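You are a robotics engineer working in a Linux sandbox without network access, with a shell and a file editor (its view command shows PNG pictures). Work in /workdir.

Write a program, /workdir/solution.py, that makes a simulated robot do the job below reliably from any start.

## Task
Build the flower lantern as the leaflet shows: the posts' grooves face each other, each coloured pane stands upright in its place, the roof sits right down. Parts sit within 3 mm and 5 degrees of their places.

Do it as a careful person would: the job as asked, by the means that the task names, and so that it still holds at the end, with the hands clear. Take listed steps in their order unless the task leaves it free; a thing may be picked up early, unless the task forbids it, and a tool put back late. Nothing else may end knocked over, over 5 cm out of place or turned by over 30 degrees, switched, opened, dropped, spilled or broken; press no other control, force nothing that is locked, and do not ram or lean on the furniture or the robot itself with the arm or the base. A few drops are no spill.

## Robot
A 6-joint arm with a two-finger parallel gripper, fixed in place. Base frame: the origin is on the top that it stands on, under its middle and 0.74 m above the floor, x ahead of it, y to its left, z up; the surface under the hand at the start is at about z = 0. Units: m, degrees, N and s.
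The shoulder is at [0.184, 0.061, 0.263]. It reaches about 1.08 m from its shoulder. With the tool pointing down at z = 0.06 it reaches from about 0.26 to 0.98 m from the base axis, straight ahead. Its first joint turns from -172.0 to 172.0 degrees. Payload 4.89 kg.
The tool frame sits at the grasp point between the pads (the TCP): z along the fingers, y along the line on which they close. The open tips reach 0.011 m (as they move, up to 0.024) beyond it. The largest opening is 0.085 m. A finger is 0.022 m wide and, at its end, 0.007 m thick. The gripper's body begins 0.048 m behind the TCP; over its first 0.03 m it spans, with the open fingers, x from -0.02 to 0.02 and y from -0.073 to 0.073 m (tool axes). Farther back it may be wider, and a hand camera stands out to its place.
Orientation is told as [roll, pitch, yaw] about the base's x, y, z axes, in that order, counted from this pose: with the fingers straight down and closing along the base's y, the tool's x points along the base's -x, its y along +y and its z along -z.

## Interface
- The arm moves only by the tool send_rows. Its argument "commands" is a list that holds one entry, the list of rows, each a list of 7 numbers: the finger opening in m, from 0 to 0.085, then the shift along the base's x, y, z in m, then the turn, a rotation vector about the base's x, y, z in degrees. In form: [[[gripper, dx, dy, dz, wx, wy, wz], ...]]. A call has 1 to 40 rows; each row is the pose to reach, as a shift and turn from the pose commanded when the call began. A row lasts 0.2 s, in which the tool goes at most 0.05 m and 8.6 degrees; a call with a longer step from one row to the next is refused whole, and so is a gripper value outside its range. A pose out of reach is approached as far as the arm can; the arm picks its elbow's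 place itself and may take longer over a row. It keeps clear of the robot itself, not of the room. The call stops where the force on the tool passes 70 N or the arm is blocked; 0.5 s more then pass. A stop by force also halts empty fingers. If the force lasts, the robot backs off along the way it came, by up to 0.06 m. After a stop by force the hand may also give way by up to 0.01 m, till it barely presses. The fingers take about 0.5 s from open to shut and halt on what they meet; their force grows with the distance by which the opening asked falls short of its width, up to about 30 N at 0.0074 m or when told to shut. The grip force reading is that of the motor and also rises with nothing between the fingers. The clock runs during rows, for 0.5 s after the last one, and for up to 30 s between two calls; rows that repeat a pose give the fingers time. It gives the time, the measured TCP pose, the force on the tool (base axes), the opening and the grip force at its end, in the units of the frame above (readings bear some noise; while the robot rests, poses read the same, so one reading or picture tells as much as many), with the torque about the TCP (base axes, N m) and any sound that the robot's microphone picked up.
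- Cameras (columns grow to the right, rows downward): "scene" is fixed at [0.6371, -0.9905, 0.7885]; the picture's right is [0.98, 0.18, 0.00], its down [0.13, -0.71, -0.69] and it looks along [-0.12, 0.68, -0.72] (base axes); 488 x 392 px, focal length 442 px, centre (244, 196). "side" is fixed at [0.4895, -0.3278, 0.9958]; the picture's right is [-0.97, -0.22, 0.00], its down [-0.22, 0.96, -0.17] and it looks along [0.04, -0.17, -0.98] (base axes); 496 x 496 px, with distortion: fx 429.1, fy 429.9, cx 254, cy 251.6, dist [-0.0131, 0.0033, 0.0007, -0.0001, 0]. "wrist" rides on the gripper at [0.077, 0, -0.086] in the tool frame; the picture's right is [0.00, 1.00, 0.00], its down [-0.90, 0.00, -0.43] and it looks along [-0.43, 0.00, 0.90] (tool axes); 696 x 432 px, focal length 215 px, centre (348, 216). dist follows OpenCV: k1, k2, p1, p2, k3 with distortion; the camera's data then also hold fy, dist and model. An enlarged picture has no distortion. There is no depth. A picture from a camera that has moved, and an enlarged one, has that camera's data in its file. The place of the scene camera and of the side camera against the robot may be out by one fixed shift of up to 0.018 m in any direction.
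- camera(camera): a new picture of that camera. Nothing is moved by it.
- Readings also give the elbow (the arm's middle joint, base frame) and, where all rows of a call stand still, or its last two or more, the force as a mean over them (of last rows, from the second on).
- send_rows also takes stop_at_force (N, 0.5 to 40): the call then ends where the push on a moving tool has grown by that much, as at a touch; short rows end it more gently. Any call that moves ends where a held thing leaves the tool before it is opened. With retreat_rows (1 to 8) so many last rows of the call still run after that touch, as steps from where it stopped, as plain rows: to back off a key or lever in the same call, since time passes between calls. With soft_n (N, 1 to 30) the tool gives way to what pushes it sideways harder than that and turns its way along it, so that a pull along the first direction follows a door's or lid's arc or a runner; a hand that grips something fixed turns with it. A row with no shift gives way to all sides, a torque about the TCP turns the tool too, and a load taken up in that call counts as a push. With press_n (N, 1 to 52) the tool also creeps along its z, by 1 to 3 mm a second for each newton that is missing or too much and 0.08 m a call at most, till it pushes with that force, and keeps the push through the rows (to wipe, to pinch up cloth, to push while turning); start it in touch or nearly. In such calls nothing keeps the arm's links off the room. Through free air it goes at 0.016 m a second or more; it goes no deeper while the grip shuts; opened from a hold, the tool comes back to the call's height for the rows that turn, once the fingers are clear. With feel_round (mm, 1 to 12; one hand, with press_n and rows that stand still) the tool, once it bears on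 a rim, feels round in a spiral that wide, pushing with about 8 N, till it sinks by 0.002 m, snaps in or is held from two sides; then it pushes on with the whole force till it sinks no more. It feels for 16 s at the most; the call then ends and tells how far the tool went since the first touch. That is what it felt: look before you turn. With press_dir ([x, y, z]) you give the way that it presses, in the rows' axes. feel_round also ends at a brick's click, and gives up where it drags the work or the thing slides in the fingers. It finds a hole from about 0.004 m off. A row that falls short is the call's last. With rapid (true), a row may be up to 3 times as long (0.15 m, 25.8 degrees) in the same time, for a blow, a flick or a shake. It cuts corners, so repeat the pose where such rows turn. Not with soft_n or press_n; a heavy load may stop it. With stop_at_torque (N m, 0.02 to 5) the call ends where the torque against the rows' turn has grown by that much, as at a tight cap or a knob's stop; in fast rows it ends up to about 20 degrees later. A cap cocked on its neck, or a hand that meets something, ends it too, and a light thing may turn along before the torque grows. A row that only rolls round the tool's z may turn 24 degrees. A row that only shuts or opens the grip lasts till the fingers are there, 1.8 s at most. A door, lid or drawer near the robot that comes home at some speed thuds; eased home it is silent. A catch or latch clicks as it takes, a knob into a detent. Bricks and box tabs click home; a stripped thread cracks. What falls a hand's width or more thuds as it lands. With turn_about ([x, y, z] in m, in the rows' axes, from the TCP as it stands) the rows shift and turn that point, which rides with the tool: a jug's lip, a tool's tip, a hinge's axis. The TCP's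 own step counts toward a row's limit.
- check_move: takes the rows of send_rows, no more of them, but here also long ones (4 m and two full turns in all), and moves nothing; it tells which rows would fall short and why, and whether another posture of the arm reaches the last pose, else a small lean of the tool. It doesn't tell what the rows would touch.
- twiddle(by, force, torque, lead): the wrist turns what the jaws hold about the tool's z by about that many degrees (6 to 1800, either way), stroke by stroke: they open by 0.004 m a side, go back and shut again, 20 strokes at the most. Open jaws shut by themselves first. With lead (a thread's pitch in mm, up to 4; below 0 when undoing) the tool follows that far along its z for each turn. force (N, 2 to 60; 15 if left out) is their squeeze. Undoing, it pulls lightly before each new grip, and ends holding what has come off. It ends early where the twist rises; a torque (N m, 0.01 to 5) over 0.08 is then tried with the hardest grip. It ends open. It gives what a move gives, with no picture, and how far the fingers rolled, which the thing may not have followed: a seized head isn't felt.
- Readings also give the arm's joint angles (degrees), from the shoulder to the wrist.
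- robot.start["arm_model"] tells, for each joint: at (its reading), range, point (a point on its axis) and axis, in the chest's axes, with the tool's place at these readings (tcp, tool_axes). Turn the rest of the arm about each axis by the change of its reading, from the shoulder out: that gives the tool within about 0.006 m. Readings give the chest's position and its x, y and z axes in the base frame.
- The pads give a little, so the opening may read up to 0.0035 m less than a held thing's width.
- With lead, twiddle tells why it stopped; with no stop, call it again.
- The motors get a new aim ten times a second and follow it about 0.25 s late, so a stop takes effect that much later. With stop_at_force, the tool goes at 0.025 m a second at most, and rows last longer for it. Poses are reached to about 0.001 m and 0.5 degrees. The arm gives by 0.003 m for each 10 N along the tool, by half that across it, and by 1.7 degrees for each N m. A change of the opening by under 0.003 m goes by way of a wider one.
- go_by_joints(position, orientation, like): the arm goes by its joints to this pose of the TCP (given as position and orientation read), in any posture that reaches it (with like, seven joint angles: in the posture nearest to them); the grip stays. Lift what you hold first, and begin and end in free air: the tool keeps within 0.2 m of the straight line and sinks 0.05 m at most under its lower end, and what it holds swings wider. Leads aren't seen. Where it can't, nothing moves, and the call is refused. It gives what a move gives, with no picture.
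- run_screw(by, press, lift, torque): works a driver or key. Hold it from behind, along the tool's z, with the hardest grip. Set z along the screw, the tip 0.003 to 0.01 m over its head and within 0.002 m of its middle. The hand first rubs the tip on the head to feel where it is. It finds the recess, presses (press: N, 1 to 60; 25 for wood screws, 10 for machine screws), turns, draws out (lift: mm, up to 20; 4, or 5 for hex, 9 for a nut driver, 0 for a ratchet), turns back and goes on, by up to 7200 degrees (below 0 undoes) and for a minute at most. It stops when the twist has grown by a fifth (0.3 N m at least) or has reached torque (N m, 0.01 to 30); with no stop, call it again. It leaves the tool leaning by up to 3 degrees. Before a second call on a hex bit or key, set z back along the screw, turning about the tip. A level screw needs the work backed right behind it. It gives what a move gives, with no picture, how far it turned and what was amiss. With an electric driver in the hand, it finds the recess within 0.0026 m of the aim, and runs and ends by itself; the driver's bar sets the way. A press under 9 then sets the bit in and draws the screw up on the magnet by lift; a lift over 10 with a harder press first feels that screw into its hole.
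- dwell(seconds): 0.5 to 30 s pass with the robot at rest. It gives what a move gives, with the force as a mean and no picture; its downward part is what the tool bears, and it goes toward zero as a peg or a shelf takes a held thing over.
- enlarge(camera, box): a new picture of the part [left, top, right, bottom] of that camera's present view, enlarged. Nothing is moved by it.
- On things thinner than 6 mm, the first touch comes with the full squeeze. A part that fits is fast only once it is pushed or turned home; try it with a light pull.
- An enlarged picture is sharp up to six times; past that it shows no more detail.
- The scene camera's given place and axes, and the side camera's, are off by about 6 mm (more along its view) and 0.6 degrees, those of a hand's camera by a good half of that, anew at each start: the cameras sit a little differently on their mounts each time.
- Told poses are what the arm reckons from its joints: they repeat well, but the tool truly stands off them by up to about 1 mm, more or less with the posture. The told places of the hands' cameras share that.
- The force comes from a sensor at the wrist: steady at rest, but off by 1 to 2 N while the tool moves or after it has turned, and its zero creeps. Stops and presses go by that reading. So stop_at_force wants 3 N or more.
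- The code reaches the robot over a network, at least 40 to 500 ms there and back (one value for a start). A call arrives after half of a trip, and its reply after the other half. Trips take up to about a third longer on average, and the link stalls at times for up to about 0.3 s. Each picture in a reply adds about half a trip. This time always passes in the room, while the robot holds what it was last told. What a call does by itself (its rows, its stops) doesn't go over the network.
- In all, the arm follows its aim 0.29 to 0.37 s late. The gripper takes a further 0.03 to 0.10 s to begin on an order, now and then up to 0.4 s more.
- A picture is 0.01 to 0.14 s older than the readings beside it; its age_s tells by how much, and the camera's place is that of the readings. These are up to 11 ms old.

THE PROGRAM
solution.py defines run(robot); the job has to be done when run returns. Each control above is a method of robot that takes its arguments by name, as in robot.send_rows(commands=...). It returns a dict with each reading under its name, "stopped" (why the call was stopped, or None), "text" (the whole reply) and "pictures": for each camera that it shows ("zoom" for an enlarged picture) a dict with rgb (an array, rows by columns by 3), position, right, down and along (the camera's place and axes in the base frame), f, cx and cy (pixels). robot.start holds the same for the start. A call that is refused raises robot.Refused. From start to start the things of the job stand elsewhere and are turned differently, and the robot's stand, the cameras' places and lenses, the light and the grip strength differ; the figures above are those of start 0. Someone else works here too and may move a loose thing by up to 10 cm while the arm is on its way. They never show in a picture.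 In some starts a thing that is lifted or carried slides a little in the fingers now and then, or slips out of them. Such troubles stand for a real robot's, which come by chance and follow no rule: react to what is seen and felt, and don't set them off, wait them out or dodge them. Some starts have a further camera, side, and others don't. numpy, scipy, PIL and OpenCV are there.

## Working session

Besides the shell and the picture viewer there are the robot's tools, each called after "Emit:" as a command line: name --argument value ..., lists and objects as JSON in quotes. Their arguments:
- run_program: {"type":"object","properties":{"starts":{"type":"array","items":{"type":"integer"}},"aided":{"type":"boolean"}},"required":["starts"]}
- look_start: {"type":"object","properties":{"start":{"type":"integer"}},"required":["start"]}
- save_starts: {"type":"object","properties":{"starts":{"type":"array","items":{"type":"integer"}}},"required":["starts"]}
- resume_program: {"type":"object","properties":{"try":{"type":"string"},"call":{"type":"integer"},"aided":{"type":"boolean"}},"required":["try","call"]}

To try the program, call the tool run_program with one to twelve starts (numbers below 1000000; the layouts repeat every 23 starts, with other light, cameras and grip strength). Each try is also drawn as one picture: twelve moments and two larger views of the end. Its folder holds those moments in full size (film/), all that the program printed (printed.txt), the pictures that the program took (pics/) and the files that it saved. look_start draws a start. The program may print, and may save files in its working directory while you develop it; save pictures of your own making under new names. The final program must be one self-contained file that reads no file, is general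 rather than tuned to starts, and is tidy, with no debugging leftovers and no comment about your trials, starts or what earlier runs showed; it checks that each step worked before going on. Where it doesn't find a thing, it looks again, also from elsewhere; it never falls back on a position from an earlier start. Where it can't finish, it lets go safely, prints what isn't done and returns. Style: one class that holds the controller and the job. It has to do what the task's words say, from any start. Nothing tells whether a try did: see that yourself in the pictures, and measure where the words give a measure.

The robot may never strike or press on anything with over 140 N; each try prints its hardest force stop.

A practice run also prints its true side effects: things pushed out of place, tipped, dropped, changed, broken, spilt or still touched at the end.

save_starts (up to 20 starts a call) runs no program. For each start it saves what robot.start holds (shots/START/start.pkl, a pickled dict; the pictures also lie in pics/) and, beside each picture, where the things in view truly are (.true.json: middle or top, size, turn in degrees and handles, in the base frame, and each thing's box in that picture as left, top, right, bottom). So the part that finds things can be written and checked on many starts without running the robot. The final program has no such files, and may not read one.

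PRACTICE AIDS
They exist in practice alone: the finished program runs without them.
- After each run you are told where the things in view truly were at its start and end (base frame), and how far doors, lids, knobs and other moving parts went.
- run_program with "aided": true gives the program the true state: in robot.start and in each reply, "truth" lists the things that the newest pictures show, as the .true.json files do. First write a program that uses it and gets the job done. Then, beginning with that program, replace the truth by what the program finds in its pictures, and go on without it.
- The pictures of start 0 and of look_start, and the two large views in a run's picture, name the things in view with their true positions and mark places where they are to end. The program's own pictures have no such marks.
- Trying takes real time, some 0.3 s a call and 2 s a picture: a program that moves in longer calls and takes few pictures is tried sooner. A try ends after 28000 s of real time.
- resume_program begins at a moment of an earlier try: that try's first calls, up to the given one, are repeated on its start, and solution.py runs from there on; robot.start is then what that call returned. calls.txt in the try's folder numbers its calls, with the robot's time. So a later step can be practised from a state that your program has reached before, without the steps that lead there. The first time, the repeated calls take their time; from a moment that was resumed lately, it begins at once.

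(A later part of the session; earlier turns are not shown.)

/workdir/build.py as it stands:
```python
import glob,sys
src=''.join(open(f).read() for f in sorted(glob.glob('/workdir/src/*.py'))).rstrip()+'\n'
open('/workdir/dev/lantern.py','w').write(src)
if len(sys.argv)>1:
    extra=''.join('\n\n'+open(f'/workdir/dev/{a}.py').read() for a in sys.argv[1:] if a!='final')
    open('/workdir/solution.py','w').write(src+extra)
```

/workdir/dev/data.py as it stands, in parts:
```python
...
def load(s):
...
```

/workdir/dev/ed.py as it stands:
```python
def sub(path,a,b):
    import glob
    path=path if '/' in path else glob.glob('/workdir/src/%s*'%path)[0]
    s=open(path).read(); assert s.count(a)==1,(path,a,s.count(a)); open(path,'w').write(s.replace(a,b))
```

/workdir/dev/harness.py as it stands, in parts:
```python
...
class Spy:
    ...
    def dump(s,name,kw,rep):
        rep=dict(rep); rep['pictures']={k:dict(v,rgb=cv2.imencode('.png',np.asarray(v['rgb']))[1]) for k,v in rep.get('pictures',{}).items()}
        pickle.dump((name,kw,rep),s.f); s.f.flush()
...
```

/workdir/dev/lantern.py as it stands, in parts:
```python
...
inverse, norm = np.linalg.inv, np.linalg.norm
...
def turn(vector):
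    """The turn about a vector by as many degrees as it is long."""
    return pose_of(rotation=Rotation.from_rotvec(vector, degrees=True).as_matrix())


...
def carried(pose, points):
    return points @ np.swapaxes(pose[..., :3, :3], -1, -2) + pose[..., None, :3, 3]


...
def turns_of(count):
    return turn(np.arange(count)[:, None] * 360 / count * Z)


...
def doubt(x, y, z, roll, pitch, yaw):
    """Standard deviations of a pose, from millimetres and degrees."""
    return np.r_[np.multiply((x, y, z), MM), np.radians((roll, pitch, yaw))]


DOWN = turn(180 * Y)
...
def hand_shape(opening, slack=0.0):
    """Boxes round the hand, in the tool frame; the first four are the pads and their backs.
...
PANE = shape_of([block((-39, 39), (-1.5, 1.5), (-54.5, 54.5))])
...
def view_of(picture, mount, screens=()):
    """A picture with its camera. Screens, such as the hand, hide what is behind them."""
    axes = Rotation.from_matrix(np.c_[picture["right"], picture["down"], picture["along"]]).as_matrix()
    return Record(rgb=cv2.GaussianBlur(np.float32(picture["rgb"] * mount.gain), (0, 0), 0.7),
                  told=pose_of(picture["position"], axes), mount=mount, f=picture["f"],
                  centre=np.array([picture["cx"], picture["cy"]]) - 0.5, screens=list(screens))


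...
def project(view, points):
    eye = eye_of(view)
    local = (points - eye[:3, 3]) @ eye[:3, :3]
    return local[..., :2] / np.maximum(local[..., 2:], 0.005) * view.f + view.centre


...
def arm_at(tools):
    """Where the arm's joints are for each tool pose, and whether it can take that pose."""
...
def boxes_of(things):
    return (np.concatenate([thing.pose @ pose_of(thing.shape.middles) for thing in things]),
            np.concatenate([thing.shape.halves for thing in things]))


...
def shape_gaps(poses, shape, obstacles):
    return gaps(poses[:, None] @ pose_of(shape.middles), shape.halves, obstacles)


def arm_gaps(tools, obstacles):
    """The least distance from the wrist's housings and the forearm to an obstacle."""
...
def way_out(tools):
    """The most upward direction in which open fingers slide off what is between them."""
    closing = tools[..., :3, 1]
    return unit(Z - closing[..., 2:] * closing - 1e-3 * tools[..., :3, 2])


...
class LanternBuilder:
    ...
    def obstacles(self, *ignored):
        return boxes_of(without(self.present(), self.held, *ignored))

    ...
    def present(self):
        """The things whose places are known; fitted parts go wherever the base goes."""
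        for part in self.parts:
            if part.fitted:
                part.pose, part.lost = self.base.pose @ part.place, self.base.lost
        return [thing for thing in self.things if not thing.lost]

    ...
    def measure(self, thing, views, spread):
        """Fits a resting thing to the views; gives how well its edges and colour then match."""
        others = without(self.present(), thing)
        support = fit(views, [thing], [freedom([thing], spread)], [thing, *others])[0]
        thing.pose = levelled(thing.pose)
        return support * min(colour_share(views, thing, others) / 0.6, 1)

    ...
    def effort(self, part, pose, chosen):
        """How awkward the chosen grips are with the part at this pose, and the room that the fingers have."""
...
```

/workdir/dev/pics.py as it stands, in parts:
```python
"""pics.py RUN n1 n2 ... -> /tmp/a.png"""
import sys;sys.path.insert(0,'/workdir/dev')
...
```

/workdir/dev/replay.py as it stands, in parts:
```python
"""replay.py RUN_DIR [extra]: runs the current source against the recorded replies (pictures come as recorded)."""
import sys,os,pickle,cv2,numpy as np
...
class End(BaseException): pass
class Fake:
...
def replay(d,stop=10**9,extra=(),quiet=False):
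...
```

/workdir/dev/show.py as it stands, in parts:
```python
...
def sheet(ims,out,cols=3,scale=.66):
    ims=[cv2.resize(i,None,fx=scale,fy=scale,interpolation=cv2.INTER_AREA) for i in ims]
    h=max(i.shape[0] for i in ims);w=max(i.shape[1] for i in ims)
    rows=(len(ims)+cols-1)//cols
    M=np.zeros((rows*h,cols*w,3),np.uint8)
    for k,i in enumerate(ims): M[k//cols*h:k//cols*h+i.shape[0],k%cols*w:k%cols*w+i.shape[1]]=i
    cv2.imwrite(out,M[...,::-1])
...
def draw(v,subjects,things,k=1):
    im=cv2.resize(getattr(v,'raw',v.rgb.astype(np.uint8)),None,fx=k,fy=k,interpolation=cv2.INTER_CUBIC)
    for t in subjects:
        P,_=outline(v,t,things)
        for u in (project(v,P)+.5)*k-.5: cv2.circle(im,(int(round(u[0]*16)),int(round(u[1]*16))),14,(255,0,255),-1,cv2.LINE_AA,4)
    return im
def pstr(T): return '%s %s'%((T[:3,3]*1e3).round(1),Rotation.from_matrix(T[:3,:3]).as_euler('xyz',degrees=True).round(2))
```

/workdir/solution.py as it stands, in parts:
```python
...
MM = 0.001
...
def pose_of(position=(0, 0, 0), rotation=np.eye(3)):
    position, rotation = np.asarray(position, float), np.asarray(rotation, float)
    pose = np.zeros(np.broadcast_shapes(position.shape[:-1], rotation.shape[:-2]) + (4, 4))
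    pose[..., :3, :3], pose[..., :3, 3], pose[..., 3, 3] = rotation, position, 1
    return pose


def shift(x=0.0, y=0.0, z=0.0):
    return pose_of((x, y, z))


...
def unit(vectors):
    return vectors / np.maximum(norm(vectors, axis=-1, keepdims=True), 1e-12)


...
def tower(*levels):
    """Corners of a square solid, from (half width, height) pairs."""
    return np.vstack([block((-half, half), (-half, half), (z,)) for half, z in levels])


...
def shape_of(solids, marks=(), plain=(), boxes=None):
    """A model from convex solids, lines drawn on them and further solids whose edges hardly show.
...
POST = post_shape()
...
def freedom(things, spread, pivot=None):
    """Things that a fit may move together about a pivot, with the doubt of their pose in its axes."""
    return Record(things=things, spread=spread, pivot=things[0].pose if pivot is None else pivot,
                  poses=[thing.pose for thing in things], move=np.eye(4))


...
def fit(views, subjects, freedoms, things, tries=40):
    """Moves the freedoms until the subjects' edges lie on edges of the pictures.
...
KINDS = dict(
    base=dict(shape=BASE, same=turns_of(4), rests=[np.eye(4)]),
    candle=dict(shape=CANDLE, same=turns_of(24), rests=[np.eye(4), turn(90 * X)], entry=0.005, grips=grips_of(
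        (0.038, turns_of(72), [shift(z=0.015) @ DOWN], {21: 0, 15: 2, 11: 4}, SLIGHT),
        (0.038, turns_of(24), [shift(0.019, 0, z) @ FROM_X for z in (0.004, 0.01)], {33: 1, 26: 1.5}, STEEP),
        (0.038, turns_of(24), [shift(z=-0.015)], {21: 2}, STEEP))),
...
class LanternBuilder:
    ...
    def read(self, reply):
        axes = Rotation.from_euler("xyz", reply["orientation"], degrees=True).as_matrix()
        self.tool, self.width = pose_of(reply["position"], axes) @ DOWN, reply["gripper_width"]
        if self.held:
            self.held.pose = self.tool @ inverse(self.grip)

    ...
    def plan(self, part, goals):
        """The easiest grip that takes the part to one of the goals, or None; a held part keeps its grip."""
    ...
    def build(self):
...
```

```bash
cd /workdir && cat > /tmp/t2.py <<'E'
import sys;sys.path.insert(0,'dev')
from show import *
from replay import *
j,G=replay('runs/011_start313',603,quiet=True)
p=j.parts[2]
print([(t.name,t.lost,t.fitted,pstr(inverse(j.board.pose)@t.pose)) for t in j.things if t.kind in('post','roof')])
c,room=j.effort(p,p.pose,np.arange(len(p.grips.costs)));print(np.isfinite(c).sum(),len(c))
tools=p.pose@p.grips.poses
k=np.argsort(tools[:,2,2])[:6]
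hand=hand_shape(.016,.003)
for i in k:
    print(pstr(inverse(j.board.pose)@tools[i]@DOWN),(shape_gaps(tools[i:i+1],hand,j.obstacles(p))*1e3).round(),(shape_gaps(tools[i:i+1],hand,boxes_of([p]))*1e3).round(),way_out(tools[i]))
C=j.robot.c
views=[]
for n in (599,601,603):
    v=view_of(C[n][2]['pictures']['zoom'],j.mount);v.raw=C[n][2]['pictures']['zoom']['rgb'];views.append(v)
sheet([draw(v,[p],j.present()) for v in views],'/tmp/a.png',2,1)
E
python /tmp/t2.py | tail -9
```

```text
diverged/ended at 604
[('post', False, False, '[-178.   -91.8   81.5] [-0.1  -0.19 -0.59]'), ('post', False, False, '[74.2 69.8 19.4] [ 28.87 -89.78 151.71]'), ('post', False, np.True_, '[ 40.  -99.7  97. ] [-0.23  0.17 89.9 ]'), ('post', False, False, '[-237.6  -26.8   81.1] [  0.19  -0.1  -90.22]'), ('roof', False, False, '[-141.8   70.5   24.8] [-0.19  0.1  90.01]')]
0 820
[126.1  70.4  37.7] [   0.11    0.19 -179.42] [[ 4.  4. 11. 11. 23. 23. 17. 13. 17. 40. 17. -2.]] [[-0.  0.  7.  7. 27. 27. 40. 40. 40. 40. 40. 40.]] [-0. -0.  1.]
[113.1  70.2  37.6] [   0.11    0.19 -179.42] [[ 4.  4. 11. 11. 28. 28. 30. 26. 17. 40. 17. -2.]] [[ 0. -0.  7.  7. 27. 27. 40. 40. 40. 40. 40. 40.]] [-0. -0.  1.]
[61.1 69.7 42. ] [   0.11    0.19 -179.42] [[ 8.  8. 15. 15. 21. 34. 40. 40. 40. 40. 27.  2.]] [[ 0.  0.  7.  7. 32. 32. 40. 40. 40. 40. 40. 40.]] [-0. -0.  1.]
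[113.1  70.2  42.1] [   0.11    0.19 -179.42] [[ 9.  9. 16. 16. 33. 33. 30. 26. 21. 40. 21.  2.]] [[-0. -0.  7.  7. 32. 32. 40. 40. 40. 40. 40. 40.]] [-0. -0.  1.]
[126.1  70.4  42.2] [   0.11    0.19 -179.42] [[ 9.  9. 16. 16. 23. 23. 17. 13. 21. 40. 21.  2.]] [[ 0.  0.  7.  7. 32. 32. 40. 40. 40. 40. 40. 40.]] [-0. -0.  1.]
[48.1 69.6 37.4] [   0.11    0.19 -179.42] [[ 4.  4. 11. 11. 21. 30. 38. 40. 40. 40. 40. 14.]] [[ 0. -0.  7.  7. 27. 27. 40. 40. 40. 40. 40. 40.]] [-0. -0.  1.]
```

View /tmp/a.png

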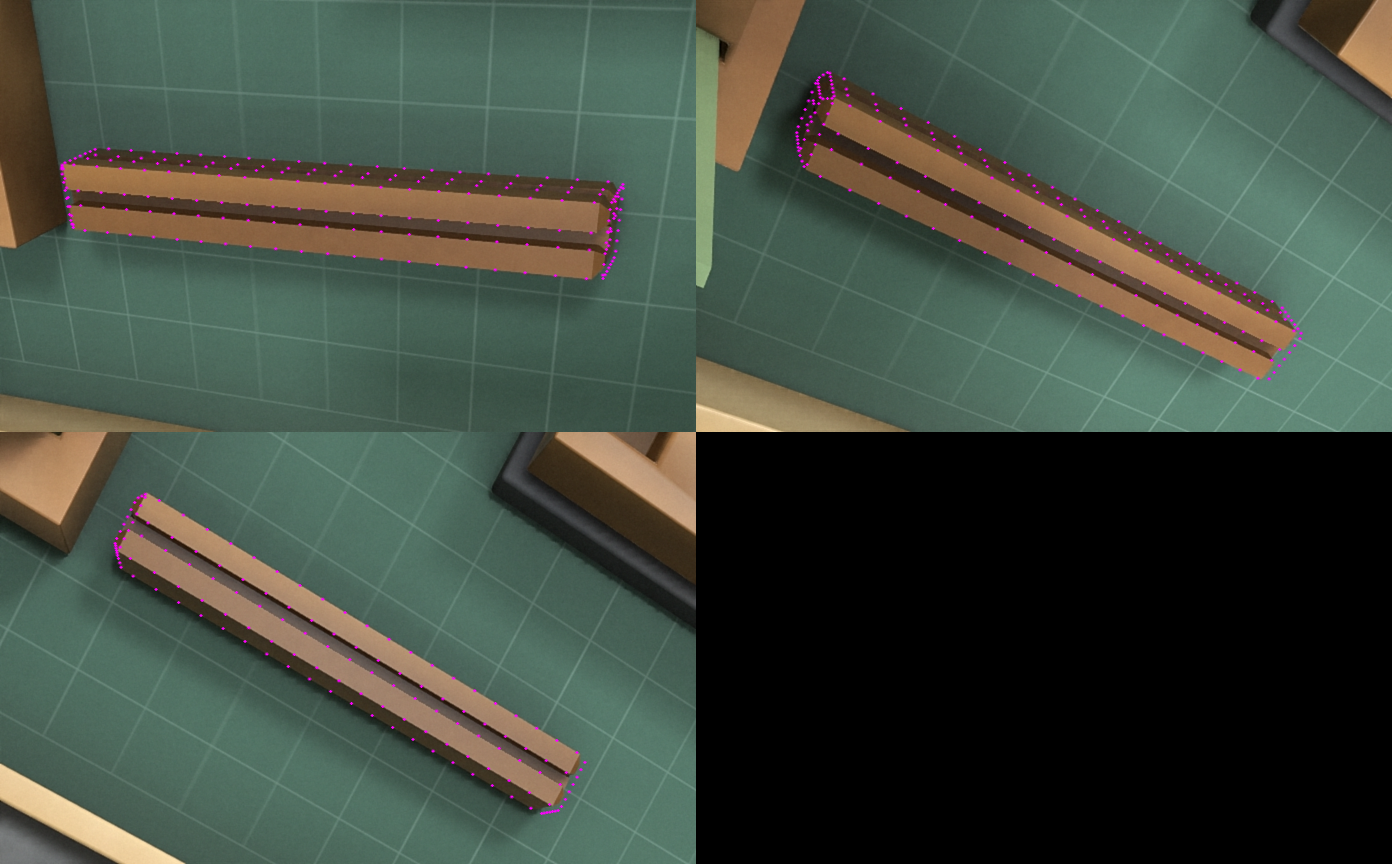

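```bash
cd /workdir && cat >> /tmp/t2.py <<'E'
print('----')
arm=arm_at(tools);tw=np.degrees(np.arccos(np.clip((tools[:, :3, 0] * arm.link).sum(1), -1, 1)))
k=[i for i in np.argsort(tools[:,2,2]) if tw[i]<150][:4]
for i in k:
    print(pstr(inverse(j.board.pose)@tools[i]@DOWN),arm.able[i],(shape_gaps(tools[i:i+1],hand,j.obstacles(p))*1e3).round(),arm_gaps(tools[i:i+1],j.obstacles(p)))
print(np.sort(tw[tools[:,2,2]<-.9])[::20])
pickle.dump((views,p.pose,[(t.name,t.kind,t.pose) for t in j.things]),open('/tmp/lying.pkl','wb'))
P0=p.pose
for sz in (1,2.5):
  for e in (0,180):
    r=[]
    for q in turns_of(4):
        p.pose=P0@turn(e*X)@q; r.append((round(j.measure(p,views,doubt(.5,.5,sz,.3,.3,3)),2),round((inverse(P0)@p.pose)[2,3]*1e3,1)))
    print(sz,e,np.array(r).ravel())
E
python /tmp/t2.py | sed -n '/----/,$p'
```

```text
----
[ 8.8 69.2 36.2] [ -0.12 -30.19   0.64] True [[ 0.  0.  8.  8. 27. 21. 21. 40. 40. 40. 28.  2.]] [-0.]
[142.8  70.5  32.8] [-0.15 44.81  0.47] False [[ -1.  -1.   2.   1.   4.  -2. -50. -37. -31. -10.   9.  14.]] [0.04]
[130.8  70.4  26.8] [-0.15 44.81  0.47] False [[ -7.  -7.  -0.  -0.  -0.  -2. -38. -37. -33. -11.   3.  19.]] [0.04]
[ 5.5 69.1 32.4] [ -0.15 -45.19   0.68] True [[ -2.  -2.   5.   5.  26.  16.   6.  21.  29.  40.  -6. -26.]] [-0.06]
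[176.78 177.15 177.44]
1 0 [ 0.7  -0.    0.64  0.    0.62  0.    0.68  0.  ]
1 180 [0.68 0.2  0.61 0.2  0.63 0.2  0.69 0.2 ]
2.5 0 [0.7  0.   0.64 0.   0.61 0.   0.68 0.  ]
2.5 180 [0.68 0.2  0.61 0.2  0.63 0.2  0.69 0.2 ]
```

```bash
cd /workdir && cat > /tmp/t3.py <<'E'
import sys;sys.path.insert(0,'dev')
from show import *
views,P0,things=pickle.load(open('/tmp/lying.pkl','rb'))
print(pstr(views[0].mount.pose))
ims=[]
for e in (1,-1):
  for v in views:
    u=project(v,carried(P0,np.array([[0,0,e*.062]])))[0]
    im=cv2.getRectSubPix(v.raw,(130,130),tuple(u))
    ims.append(cv2.resize((255*(im/255.)**.6).astype(np.uint8),None,fx=3,fy=3,interpolation=cv2.INTER_CUBIC))
sheet(ims,'/tmp/a.png',3,1)
E
python /tmp/t3.py; grep calibrate runs/011_start*/log.txt | cut -c6-150
```

```text
[ 1.1  1.5 -0.6] [-0.05 -0.05  0.22]
011_start299/log.txt:#9 calibrate mount [-0.2  0.   2.1] [0.  0.3 0.6] board [ 600.2 -386.5   -0.5] [  0.   -0.1 -45.1][0.65 0.65] 
011_start299/log.txt:#23 calibrate mount [-4.4 -2.5  0.2] [-0.1  0.5  0.5] board [ 600.6 -389.8    0.3] [ -0.   -0.  -44.9][0.67 0.66 0.85] 
011_start305/log.txt:#9 calibrate mount [4.8 1.5 0.1] [ 0.1 -0.3  0.1] board [ 600.3 -389.    -1.1] [  0.1   0.  -45.1][0.59 0.64] 
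011_start305/log.txt:#23 calibrate mount [ 2.1 -0.5 -1.4] [-0.  -0.1  0.1] board [ 600.1 -390.6   -0.3] [  0.    0.1 -45. ][0.63 0.68 0.79] 
011_start311/log.txt:#9 calibrate mount [3.  4.7 0.8] [ 0.3 -0.5  0.4] board [ 601.7 -389.1   -0.1] [  0.    0.1 -45.4][0.59 0.62] 
011_start311/log.txt:#23 calibrate mount [ 1.5  4.  -0.6] [ 0.2 -0.3 -0. ] board [ 601.4 -390.2    0.9] [ -0.   0. -45.][0.62 0.67 0.81] 
011_start313/log.txt:#9 calibrate mount [1.8 2.9 1. ] [ 0.1 -0.2  0.3] board [ 601.2 -389.2   -0.5] [  0.   0. -45.][0.61 0.61] 
011_start313/log.txt:#23 calibrate mount [ 1.1  1.5 -0.6] [-0.1 -0.1  0.2] board [ 600.6 -389.3    0.5] [  0.    0.  -44.9][0.69 0.67 0.84] 
011_start314/log.txt:#9 calibrate mount [ 2.3  1.8 -0.9] [ 0.  -0.3  0.4] board [ 530.4 -458.1   -1. ] [  0.    0.  -45.2][0.6  0.55] 
011_start314/log.txt:#23 calibrate mount [-0.6 -0.6 -1.9] [-0.1 -0.1  0.3] board [ 530.3 -460.    -0.5] [  0.   0. -45.][0.65 0.62 0.77] 
011_start318/log.txt:#9 calibrate mount [-0.3  3.   4.6] [-0.1 -0.4 -0.1] board [ 564.9 -494.2   -0.7] [  0.    0.  -45.1][0.62 0.59] 
011_start318/log.txt:#23 calibrate mount [-2.5  0.8  3.3] [-0.3 -0.2 -0.1] board [ 564.5 -495.3   -0.4] [  0.    0.1 -45. ][0.68 0.66 0.81] 
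```

View /tmp/a.png

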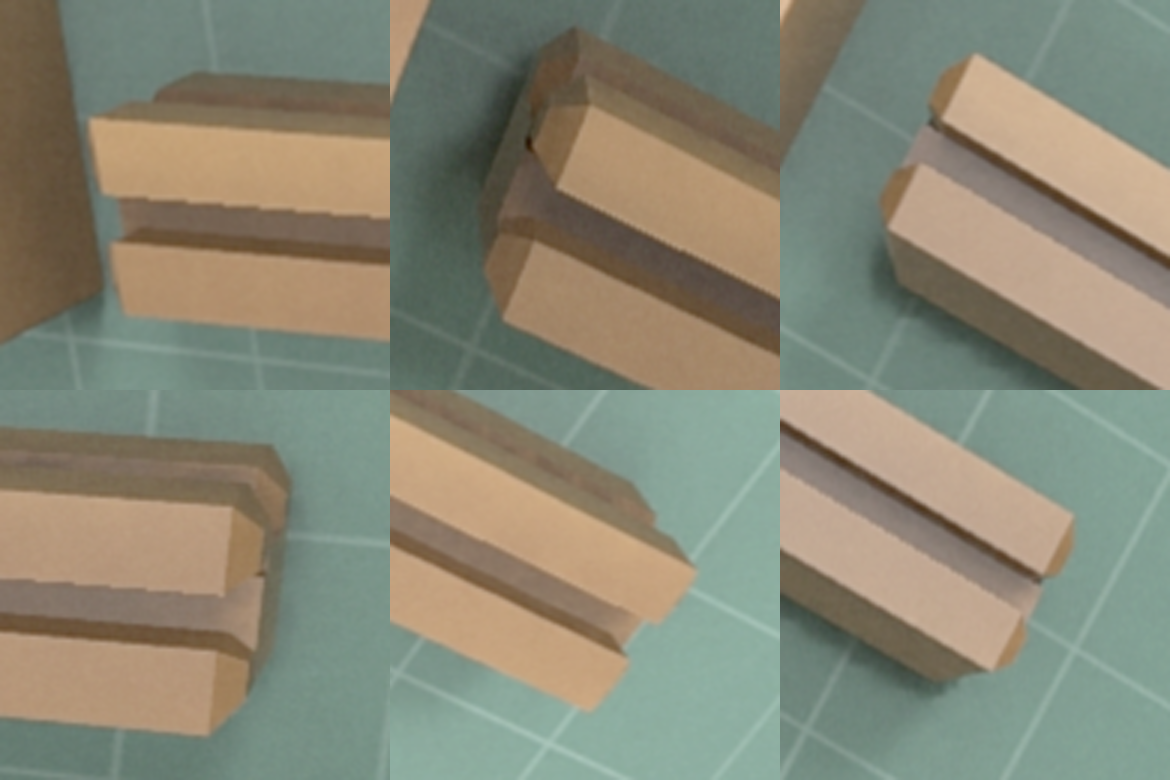

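```bash
cd /workdir && cat > dev/holds.py <<'E'
"""collect check_hold situations from recorded runs, using the solution.py stored with each run"""
import sys,glob;sys.path.insert(0,'/workdir/dev')
from show import *
import replay as RP, io, contextlib
def run_stored(d,hook):
    G={}
    exec(open(d+'/solution.py').read(),G)
    hook(G)
    job=G['LanternBuilder'](RP.Fake(d))
    for f in G['SETUP']: f(job)
    try:
        with contextlib.redirect_stdout(io.StringIO()): job.build()
    except RP.End as e: pass
    return job,G
if __name__=='__main__':
    out=[]
    for d in sys.argv[2:]:
        def hook(G):
            B=G['LanternBuilder'];f=B.check_hold;cnt={}
            def g(s,plan,*a):
                n=s.robot.n;r=f(s,plan,*a);cnt[id(s.held)]=cnt.get(id(s.held),0)+1
                if cnt[id(s.held)]>6: raise RP.End()
                vs=[view_of(s.robot.c[k][2]['pictures']['zoom'],s.mount,[Record(pose=s.tool,shape=hand_shape(s.width))]) for k in range(n+1,s.robot.n+1)]
                for v in vs: v.rgb=np.uint8(v.rgb.clip(0,255).round())
                out.append(dict(tag=d[-3:]+'#%d'%s.robot.n,views=vs,tool=s.tool,grip=plan.grip,kind=s.held.kind,things=[(t.kind,t.pose) for t in s.present() if t.kind and t is not s.held]))
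                return r
            B.check_hold=g
        run_stored(d,hook)
    pickle.dump(out,open(sys.argv[1],'wb'));print(len(out))
E
PYTHONPATH=dev python - <<'E'
from ed import sub
sub('20','''    """Grooves lie in the +x and +y faces; the top is chamfered."""
    marks = []
    for face, across in ((X, Y), (Y, X)):
        for lip in (1.8 * across, -1.8 * across):
            marks += [(8 * face + lip - 67.5 * Z, 8 * face + lip + 65.5 * Z, face),
                      (3 * face + lip - 67.5 * Z, 8 * face + lip - 67.5 * Z, -Z)]
        marks += [(3 * face - 1.8 * across + 67.5 * end, 3 * face + 1.8 * across + 67.5 * end, end) for end in (Z, -Z)]
    return shape_of([tower((8, -67.5), (8, 65.5), (6, 67.5))], marks)
''','''    """Grooves lie in the +x and +y faces; both ends are chamfered."""
    marks = []
    for face, lip in ((X, 1.8 * Y), (Y, 1.8 * X)):
        marks += [(8 * face + side - 65.5 * Z, 8 * face + side + 65.5 * Z, face) for side in (lip, -lip)]
        marks += [(3 * face - lip + 67.5 * end, 3 * face + lip + 67.5 * end, end) for end in (Z, -Z)]
    return shape_of([tower((6, -67.5), (8, -65.5), (8, 65.5), (6, 67.5))], marks)
''')
sub('50','''            found += [(same @ tool, width, cost) for same in alike]
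    poses, widths, costs = map(np.array, zip(*found))
    return Record(poses=poses, widths=widths, costs=costs)''','''            found += [(same @ tool @ roll, width, cost) for same, roll in itertools.product(alike, turns_of(2))]
    poses, widths, costs = map(np.array, zip(*found))
    _, distinct = np.unique(np.rint(poses / MM).astype(int), axis=0, return_index=True)
    return Record(poses=poses[distinct], widths=widths[distinct], costs=costs[distinct])''')
sub('50','post=dict(shape=POST, same=turns_of(1),','post=dict(shape=POST, same=turn(np.outer((0, 180), unit(X + Y))),')
E
python build.py; (python dev/holds.py /tmp/h1.pkl runs/011_start314 runs/011_start313 runs/011_start299 & python dev/holds.py /tmp/h2.pkl runs/010_start283 runs/011_start311; wait)
cat > /tmp/t4.py <<'E'
import sys,time;sys.path.insert(0,'dev')
from show import *
for f in sys.argv[1:]:
  for e in pickle.load(open(f,'rb')):
    part=Record(pose=None,shape=KINDS[e['kind']]['shape']);things=[part]+[Record(pose=p,shape=KINDS[k]['shape']) for k,p in e['things']]
    vs=[Record(**{**vars(v),'rgb':np.float32(v.rgb)}) for v in e['views']]
    T=e['tool'];planned=T@inverse(e['grip']);cl=unit(T[:3,1]*[1,1,0]);pivot=pose_of(T[:3,3],np.c_[np.cross(cl,Z),cl,Z])
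    r=[]
    for s in np.arange(0,.036,.004):
        part.pose=shift(z=-s)@planned
        r.append((fit(vs,[part],[freedom([part],doubt(.8,.5,1.5,.2,.3,.4),pivot)],things,8)[0],(planned-part.pose)[2,3]*1e3))
    r=np.array(r);k=r[:,0].argmax();far=np.abs(r[:,1]-r[k,1])>3
    print(e['tag'],e['kind'],'%.1f'%r[k,1],'margin %.2f'%(r[k,0]-r[far,0].max()),(r[:,0]*100).astype(int))
E
python /tmp/t4.py /tmp/h1.pkl /tmp/h2.pkl
```

```text
41
41
314#41 candle 1.2 margin 0.49 [76 75 53 10  9 11 14 26 26]
314#46 candle 1.5 margin 0.36 [77 77 41 39 36 17 14 16 15]
314#67 post 0.8 margin 0.17 [78 79 61 60 58 58 56 59 58]
314#72 post 0.3 margin 0.10 [73 73 62 61 63 60 61 60 57]
314#94 post 26.0 margin 0.07 [62 61 61 60 58 67 68 69 57]
314#99 post 25.7 margin 0.09 [53 55 60 61 57 67 69 70 61]
314#103 post 25.7 margin 0.09 [53 55 60 60 58 67 69 70 61]
314#109 post 25.6 margin 0.07 [51 54 59 60 57 65 67 68 60]
314#113 post 25.6 margin 0.09 [50 55 59 59 57 65 68 69 60]
314#119 post 25.6 margin 0.09 [52 54 59 59 56 67 69 69 60]
313#41 candle 0.8 margin 0.58 [83 83 11 11 14 13 12 25 24]
313#46 candle 0.8 margin 0.38 [81 80 43 42 25 20 18 19 16]
313#67 post 0.1 margin 0.17 [76 66 60 58 57 54 51 55 56]
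313#72 post 0.1 margin 0.10 [76 68 66 64 64 63 63 64 60]
313#94 post 18.1 margin 0.08 [65 67 62 68 77 77 65 60 60]
313#99 post 18.4 margin 0.12 [60 63 61 64 75 76 61 59 59]
313#103 post 18.4 margin 0.12 [62 63 63 60 74 75 62 59 58]
313#109 post 18.6 margin 0.09 [58 60 61 64 73 74 64 60 60]
313#114 post 18.3 margin 0.09 [60 64 63 61 73 73 62 58 58]
313#120 post 18.8 margin 0.10 [64 64 64 66 76 76 64 63 60]
299#41 candle 0.2 margin 0.51 [79 78 67 11 10 12 14 28 27]
299#46 candle -0.1 margin 0.34 [77 77 43 39 37 17 16 19 17]
299#67 post -0.4 margin 0.16 [75 67 58 55 55 56 53 56 57]
299#72 post -0.8 margin 0.09 [75 66 66 63 64 59 62 62 61]
299#94 post -0.5 margin 0.11 [75 64 55 51 51 50 49 52 54]
299#99 post -0.5 margin 0.14 [71 54 57 57 54 50 53 53 51]
299#121 post -0.0 margin 0.24 [76 53 43 46 44 43 48 51 52]
299#126 post -0.3 margin 0.23 [72 50 49 46 44 40 41 41 40]
299#148 post 0.6 margin 0.25 [73 73 48 45 44 43 47 48 43]
299#153 post 0.2 margin 0.27 [73 72 46 46 45 44 39 42 43]
299#175 pane 0.2 margin 0.07 [89 88 82 65 63 61 64 63 62]
299#180 pane 2.2 margin 0.14 [89 89 76 75 73 75 70 72 69]
299#202 pane 0.2 margin 0.19 [85 85 66 63 62 63 61 63 63]
299#207 pane -0.6 margin 0.06 [85 79 75 70 72 71 71 68 68]
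299#229 pane 1.7 margin 0.18 [87 87 69 63 61 60 59 57 57]
299#234 pane -0.4 margin 0.10 [86 75 75 76 75 72 74 71 68]
299#256 pane -0.1 margin 0.20 [91 91 72 63 63 68 68 67 62]
299#261 pane -0.7 margin 0.06 [91 85 82 77 75 73 75 71 70]
299#289 roof 0.1 margin 0.37 [78 78 41 30 22 29 28 14  7]
299#299 roof -0.1 margin 0.39 [79 79 40 33 27 22 18 13  7]
299#304 roof 0.1 margin 0.38 [75 75 38 31 17 17 19 14  8]
283#42 candle 1.4 margin 0.39 [69 68 12 10  7 15 30 24 26]
283#45 candle 1.1 margin 0.39 [76 75 37 35 17 19 21 20 22]
283#66 post 0.3 margin 0.18 [75 64 57 56 55 54 56 56 53]
283#69 post 0.3 margin 0.12 [74 61 60 61 59 61 59 60 55]
283#90 post 0.5 margin 0.14 [70 61 56 52 51 51 51 51 47]
283#93 post 0.3 margin 0.13 [68 57 54 55 53 53 51 52 48]
283#114 post 0.2 margin 0.23 [67 50 45 39 38 37 43 44 35]
283#117 post 0.2 margin 0.24 [61 43 35 37 35 35 35 35 32]
283#139 post 1.2 margin 0.25 [64 65 35 38 38 36 40 39 34]
283#142 post 1.2 margin 0.25 [64 65 39 38 39 36 33 33 30]
283#165 pane -0.2 margin 0.15 [76 75 59 58 59 61 61 55 56]
283#168 pane 3.0 margin 0.10 [81 83 73 71 68 64 66 65 64]
283#191 pane 0.9 margin 0.15 [77 76 62 57 55 58 56 59 57]
283#194 pane 2.6 margin 0.13 [80 82 69 67 67 65 64 64 64]
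283#218 pane 18.9 margin 0.03 [64 67 68 72 74 74 60 61 62]
283#221 pane 16.5 margin 0.04 [60 61 60 71 75 75 70 66 62]
283#226 pane 16.0 margin 0.01 [35 56 54 60 60 56 52 49 49]
283#232 pane 16.1 margin 0.09 [62 62 64 65 74 73 61 63 62]
283#239 pane 16.1 margin 0.02 [43 56 57 55 60 55 58 56 51]
283#245 pane 16.1 margin 0.01 [60 62 65 70 70 65 61 63 58]
311#41 candle 1.4 margin 0.40 [73 73 53 19 16 16 32 33 32]
311#46 candle 1.1 margin 0.25 [73 73 48 45 36 25 23 23 22]
311#67 post 1.3 margin 0.08 [79 80 72 61 62 58 56 55 55]
311#72 post 1.1 margin 0.11 [77 77 65 66 64 65 66 61 61]
311#94 post 0.1 margin 0.08 [78 69 63 57 56 56 55 55 55]
311#99 post 0.1 margin 0.11 [74 63 61 63 56 57 51 53 51]
311#121 post 1.1 margin 0.20 [75 76 56 45 47 47 45 48 49]
311#126 post 1.0 margin 0.22 [70 70 48 48 46 44 41 37 39]
311#148 post 0.4 margin 0.25 [71 51 39 43 44 42 42 43 46]
311#153 post 1.0 margin 0.23 [71 71 48 48 45 44 41 37 37]
311#175 pane -0.8 margin 0.02 [77 75 63 57 57 62 61 63 62]
311#180 pane -0.8 margin 0.03 [76 73 69 71 65 63 61 59 63]
311#202 pane 0.2 margin 0.17 [79 79 63 61 58 55 51 49 52]
311#207 pane -0.5 margin 0.09 [79 71 68 68 66 60 61 60 56]
311#229 pane 0.9 margin 0.14 [79 76 65 63 58 56 57 58 57]
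311#234 pane 0.9 margin 0.09 [81 80 66 72 69 65 62 60 57]
311#256 pane -0.8 margin 0.12 [77 77 65 62 60 59 60 60 56]
311#261 pane -0.8 margin 0.06 [87 81 74 74 72 68 69 68 65]
311#268 pane -0.1 margin 0.09 [72 64 60 41 43 42 25 22  0]
311#293 roof -0.4 margin 0.51 [81 81 21 20 16 31 24 15  8]
311#298 roof -0.5 margin 0.50 [78 79 20 20 16 29 23 17 10]
```

```bash
cd /workdir && PYTHONPATH=dev python - <<'E'
from ed import sub
sub('20','def shape_of(solids, marks=(), plain=(), boxes=None):','def shape_of(solids, marks=(), plain=(), boxes=None, fewest=0):')
sub('20','''    The first solid bears the thing's colour. For collisions each solid counts as its bounding box."""''','''    The first solid bears the thing's colour. Each edge is sampled at no less than the fewest points.
    For collisions each solid counts as its bounding box, unless boxes are given."""''')
sub('20','count = round(np.sqrt(3 * length) if sharp and main or length > 20 else length / 3 + 0.3)','count = max(round(np.sqrt(3 * length) if sharp and main or length > 20 else length / 3 + 0.3), fewest)')
sub('20','''ROOF = shape_of(''','''HELD_PANE = shape_of([PANE.solids[0] / MM], fewest=18)  # seen edge on, its short edges tell the most
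ROOF = shape_of(''')
E
python build.py; sed -i "s/part=Record(pose=None,shape=KINDS\[e\['kind'\]\]\['shape'\])/part=Record(pose=None,shape=HELD_PANE)/; s/  for e in pickle.load(open(f,'rb')):/  for e in [e for e in pickle.load(open(f,'rb')) if e['kind']=='pane']:/" /tmp/t4.py; python /tmp/t4.py /tmp/h1.pkl /tmp/h2.pkl
```

```text
Traceback (most recent call last):
  File "<stdin>", line 2, in <module>
  File "/workdir/dev/ed.py", line 4, in sub
    s=open(path).read(); assert s.count(a)==1,(path,a,s.count(a)); open(path,'w').write(s.replace(a,b))
                                ^^^^^^^^^^^^^
AssertionError: ('/workdir/src/20_shapes.py', 'def shape_of(solids, marks=(), plain=(), boxes=None):', 0)
Traceback (most recent call last):
  File "/tmp/t4.py", line 5, in <module>
    part=Record(pose=None,shape=HELD_PANE);things=[part]+[Record(pose=p,shape=KINDS[k]['shape']) for k,p in e['things']]
                                ^^^^^^^^^
NameError: name 'HELD_PANE' is not defined
```

```bash
cd /workdir && cat > dev/ed.py <<'E'
import glob
def sub(path,a,b=None):
    if b is None: path,a,b='',path,a
    files=[path] if '/' in path else sorted(glob.glob('/workdir/src/*.py'))
    n=[open(f).read().count(a) for f in files]; assert sum(n)==1,(a,n)
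    f=files[n.index(1)]; s=open(f).read(); open(f,'w').write(s.replace(a,b))
E
PYTHONPATH=dev python - <<'E'
from ed import sub
sub('def shape_of(solids, marks=(), plain=(), boxes=None):','def shape_of(solids, marks=(), plain=(), boxes=None, fewest=0):')
sub('''    The first solid bears the thing's colour. For collisions each solid counts as its bounding box."""''','''    The first solid bears the thing's colour. Each edge is sampled at no less than the fewest points.
    For collisions each solid counts as its bounding box, unless boxes are given."""''')
sub('count = round(np.sqrt(3 * length) if sharp and main or length > 20 else length / 3 + 0.3)','count = max(round(np.sqrt(3 * length) if sharp and main or length > 20 else length / 3 + 0.3), fewest)')
sub('''ROOF = shape_of(''','''HELD_PANE = shape_of([PANE.solids[0] / MM], fewest=18)  # seen edge on, its short edges tell the most
ROOF = shape_of(''')
E
python build.py; python /tmp/t4.py /tmp/h1.pkl /tmp/h2.pkl
```

```text
299#175 pane 1.9 margin 0.18 [88 89 70 59 59 59 61 56 46]
299#180 pane 0.4 margin 0.20 [88 88 69 58 59 58 55 57 49]
299#202 pane 2.0 margin 0.36 [83 83 40 41 45 41 45 42 47]
299#207 pane 0.2 margin 0.20 [82 77 62 57 58 57 57 49 49]
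299#229 pane 1.6 margin 0.44 [87 88 41 41 40 40 40 40 44]
299#234 pane -0.3 margin 0.25 [85 60 61 58 58 57 59 50 48]
299#256 pane 0.0 margin 0.26 [88 88 46 60 61 62 62 57 46]
299#261 pane 0.1 margin 0.17 [88 86 71 60 59 58 58 50 50]
283#165 pane 0.6 margin 0.20 [77 64 55 56 54 56 56 44 43]
283#168 pane 1.1 margin 0.20 [76 75 56 53 51 49 50 49 48]
283#191 pane 2.9 margin 0.16 [76 76 60 40 44 43 42 44 43]
283#194 pane 2.6 margin 0.28 [79 80 52 51 48 48 48 48 48]
283#218 pane 21.0 margin 0.02 [52 53 55 72 72 73 75 47 50]
283#221 pane 16.6 margin 0.21 [49 52 47 70 75 74 53 50 45]
283#226 pane 12.1 margin 0.03 [21 43 62 67 64 47 54 43 40]
283#232 pane 16.2 margin 0.22 [50 49 49 62 73 73 51 49 45]
283#239 pane 16.1 margin 0.05 [24 40 64 59 69 53 57 50 57]
283#245 pane 14.1 margin 0.01 [47 48 58 65 64 64 40 41 46]
311#175 pane 1.3 margin 0.16 [78 79 63 55 55 56 56 55 46]
311#180 pane -0.9 margin 0.12 [76 64 56 59 47 47 44 43 46]
311#202 pane 0.3 margin 0.36 [80 80 44 44 36 35 35 35 38]
311#207 pane 0.3 margin 0.28 [84 83 55 55 53 46 44 43 41]
311#229 pane 1.1 margin 0.14 [80 79 66 42 41 46 46 47 45]
311#234 pane 3.3 margin 0.15 [82 83 67 58 60 49 48 44 43]
311#256 pane 1.3 margin 0.11 [76 76 65 62 56 55 56 57 42]
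311#261 pane -0.8 margin 0.18 [81 80 63 63 58 50 50 50 47]
311#268 pane -0.1 margin 0.03 [73 70 61 46 43 42 25 22  0]
```

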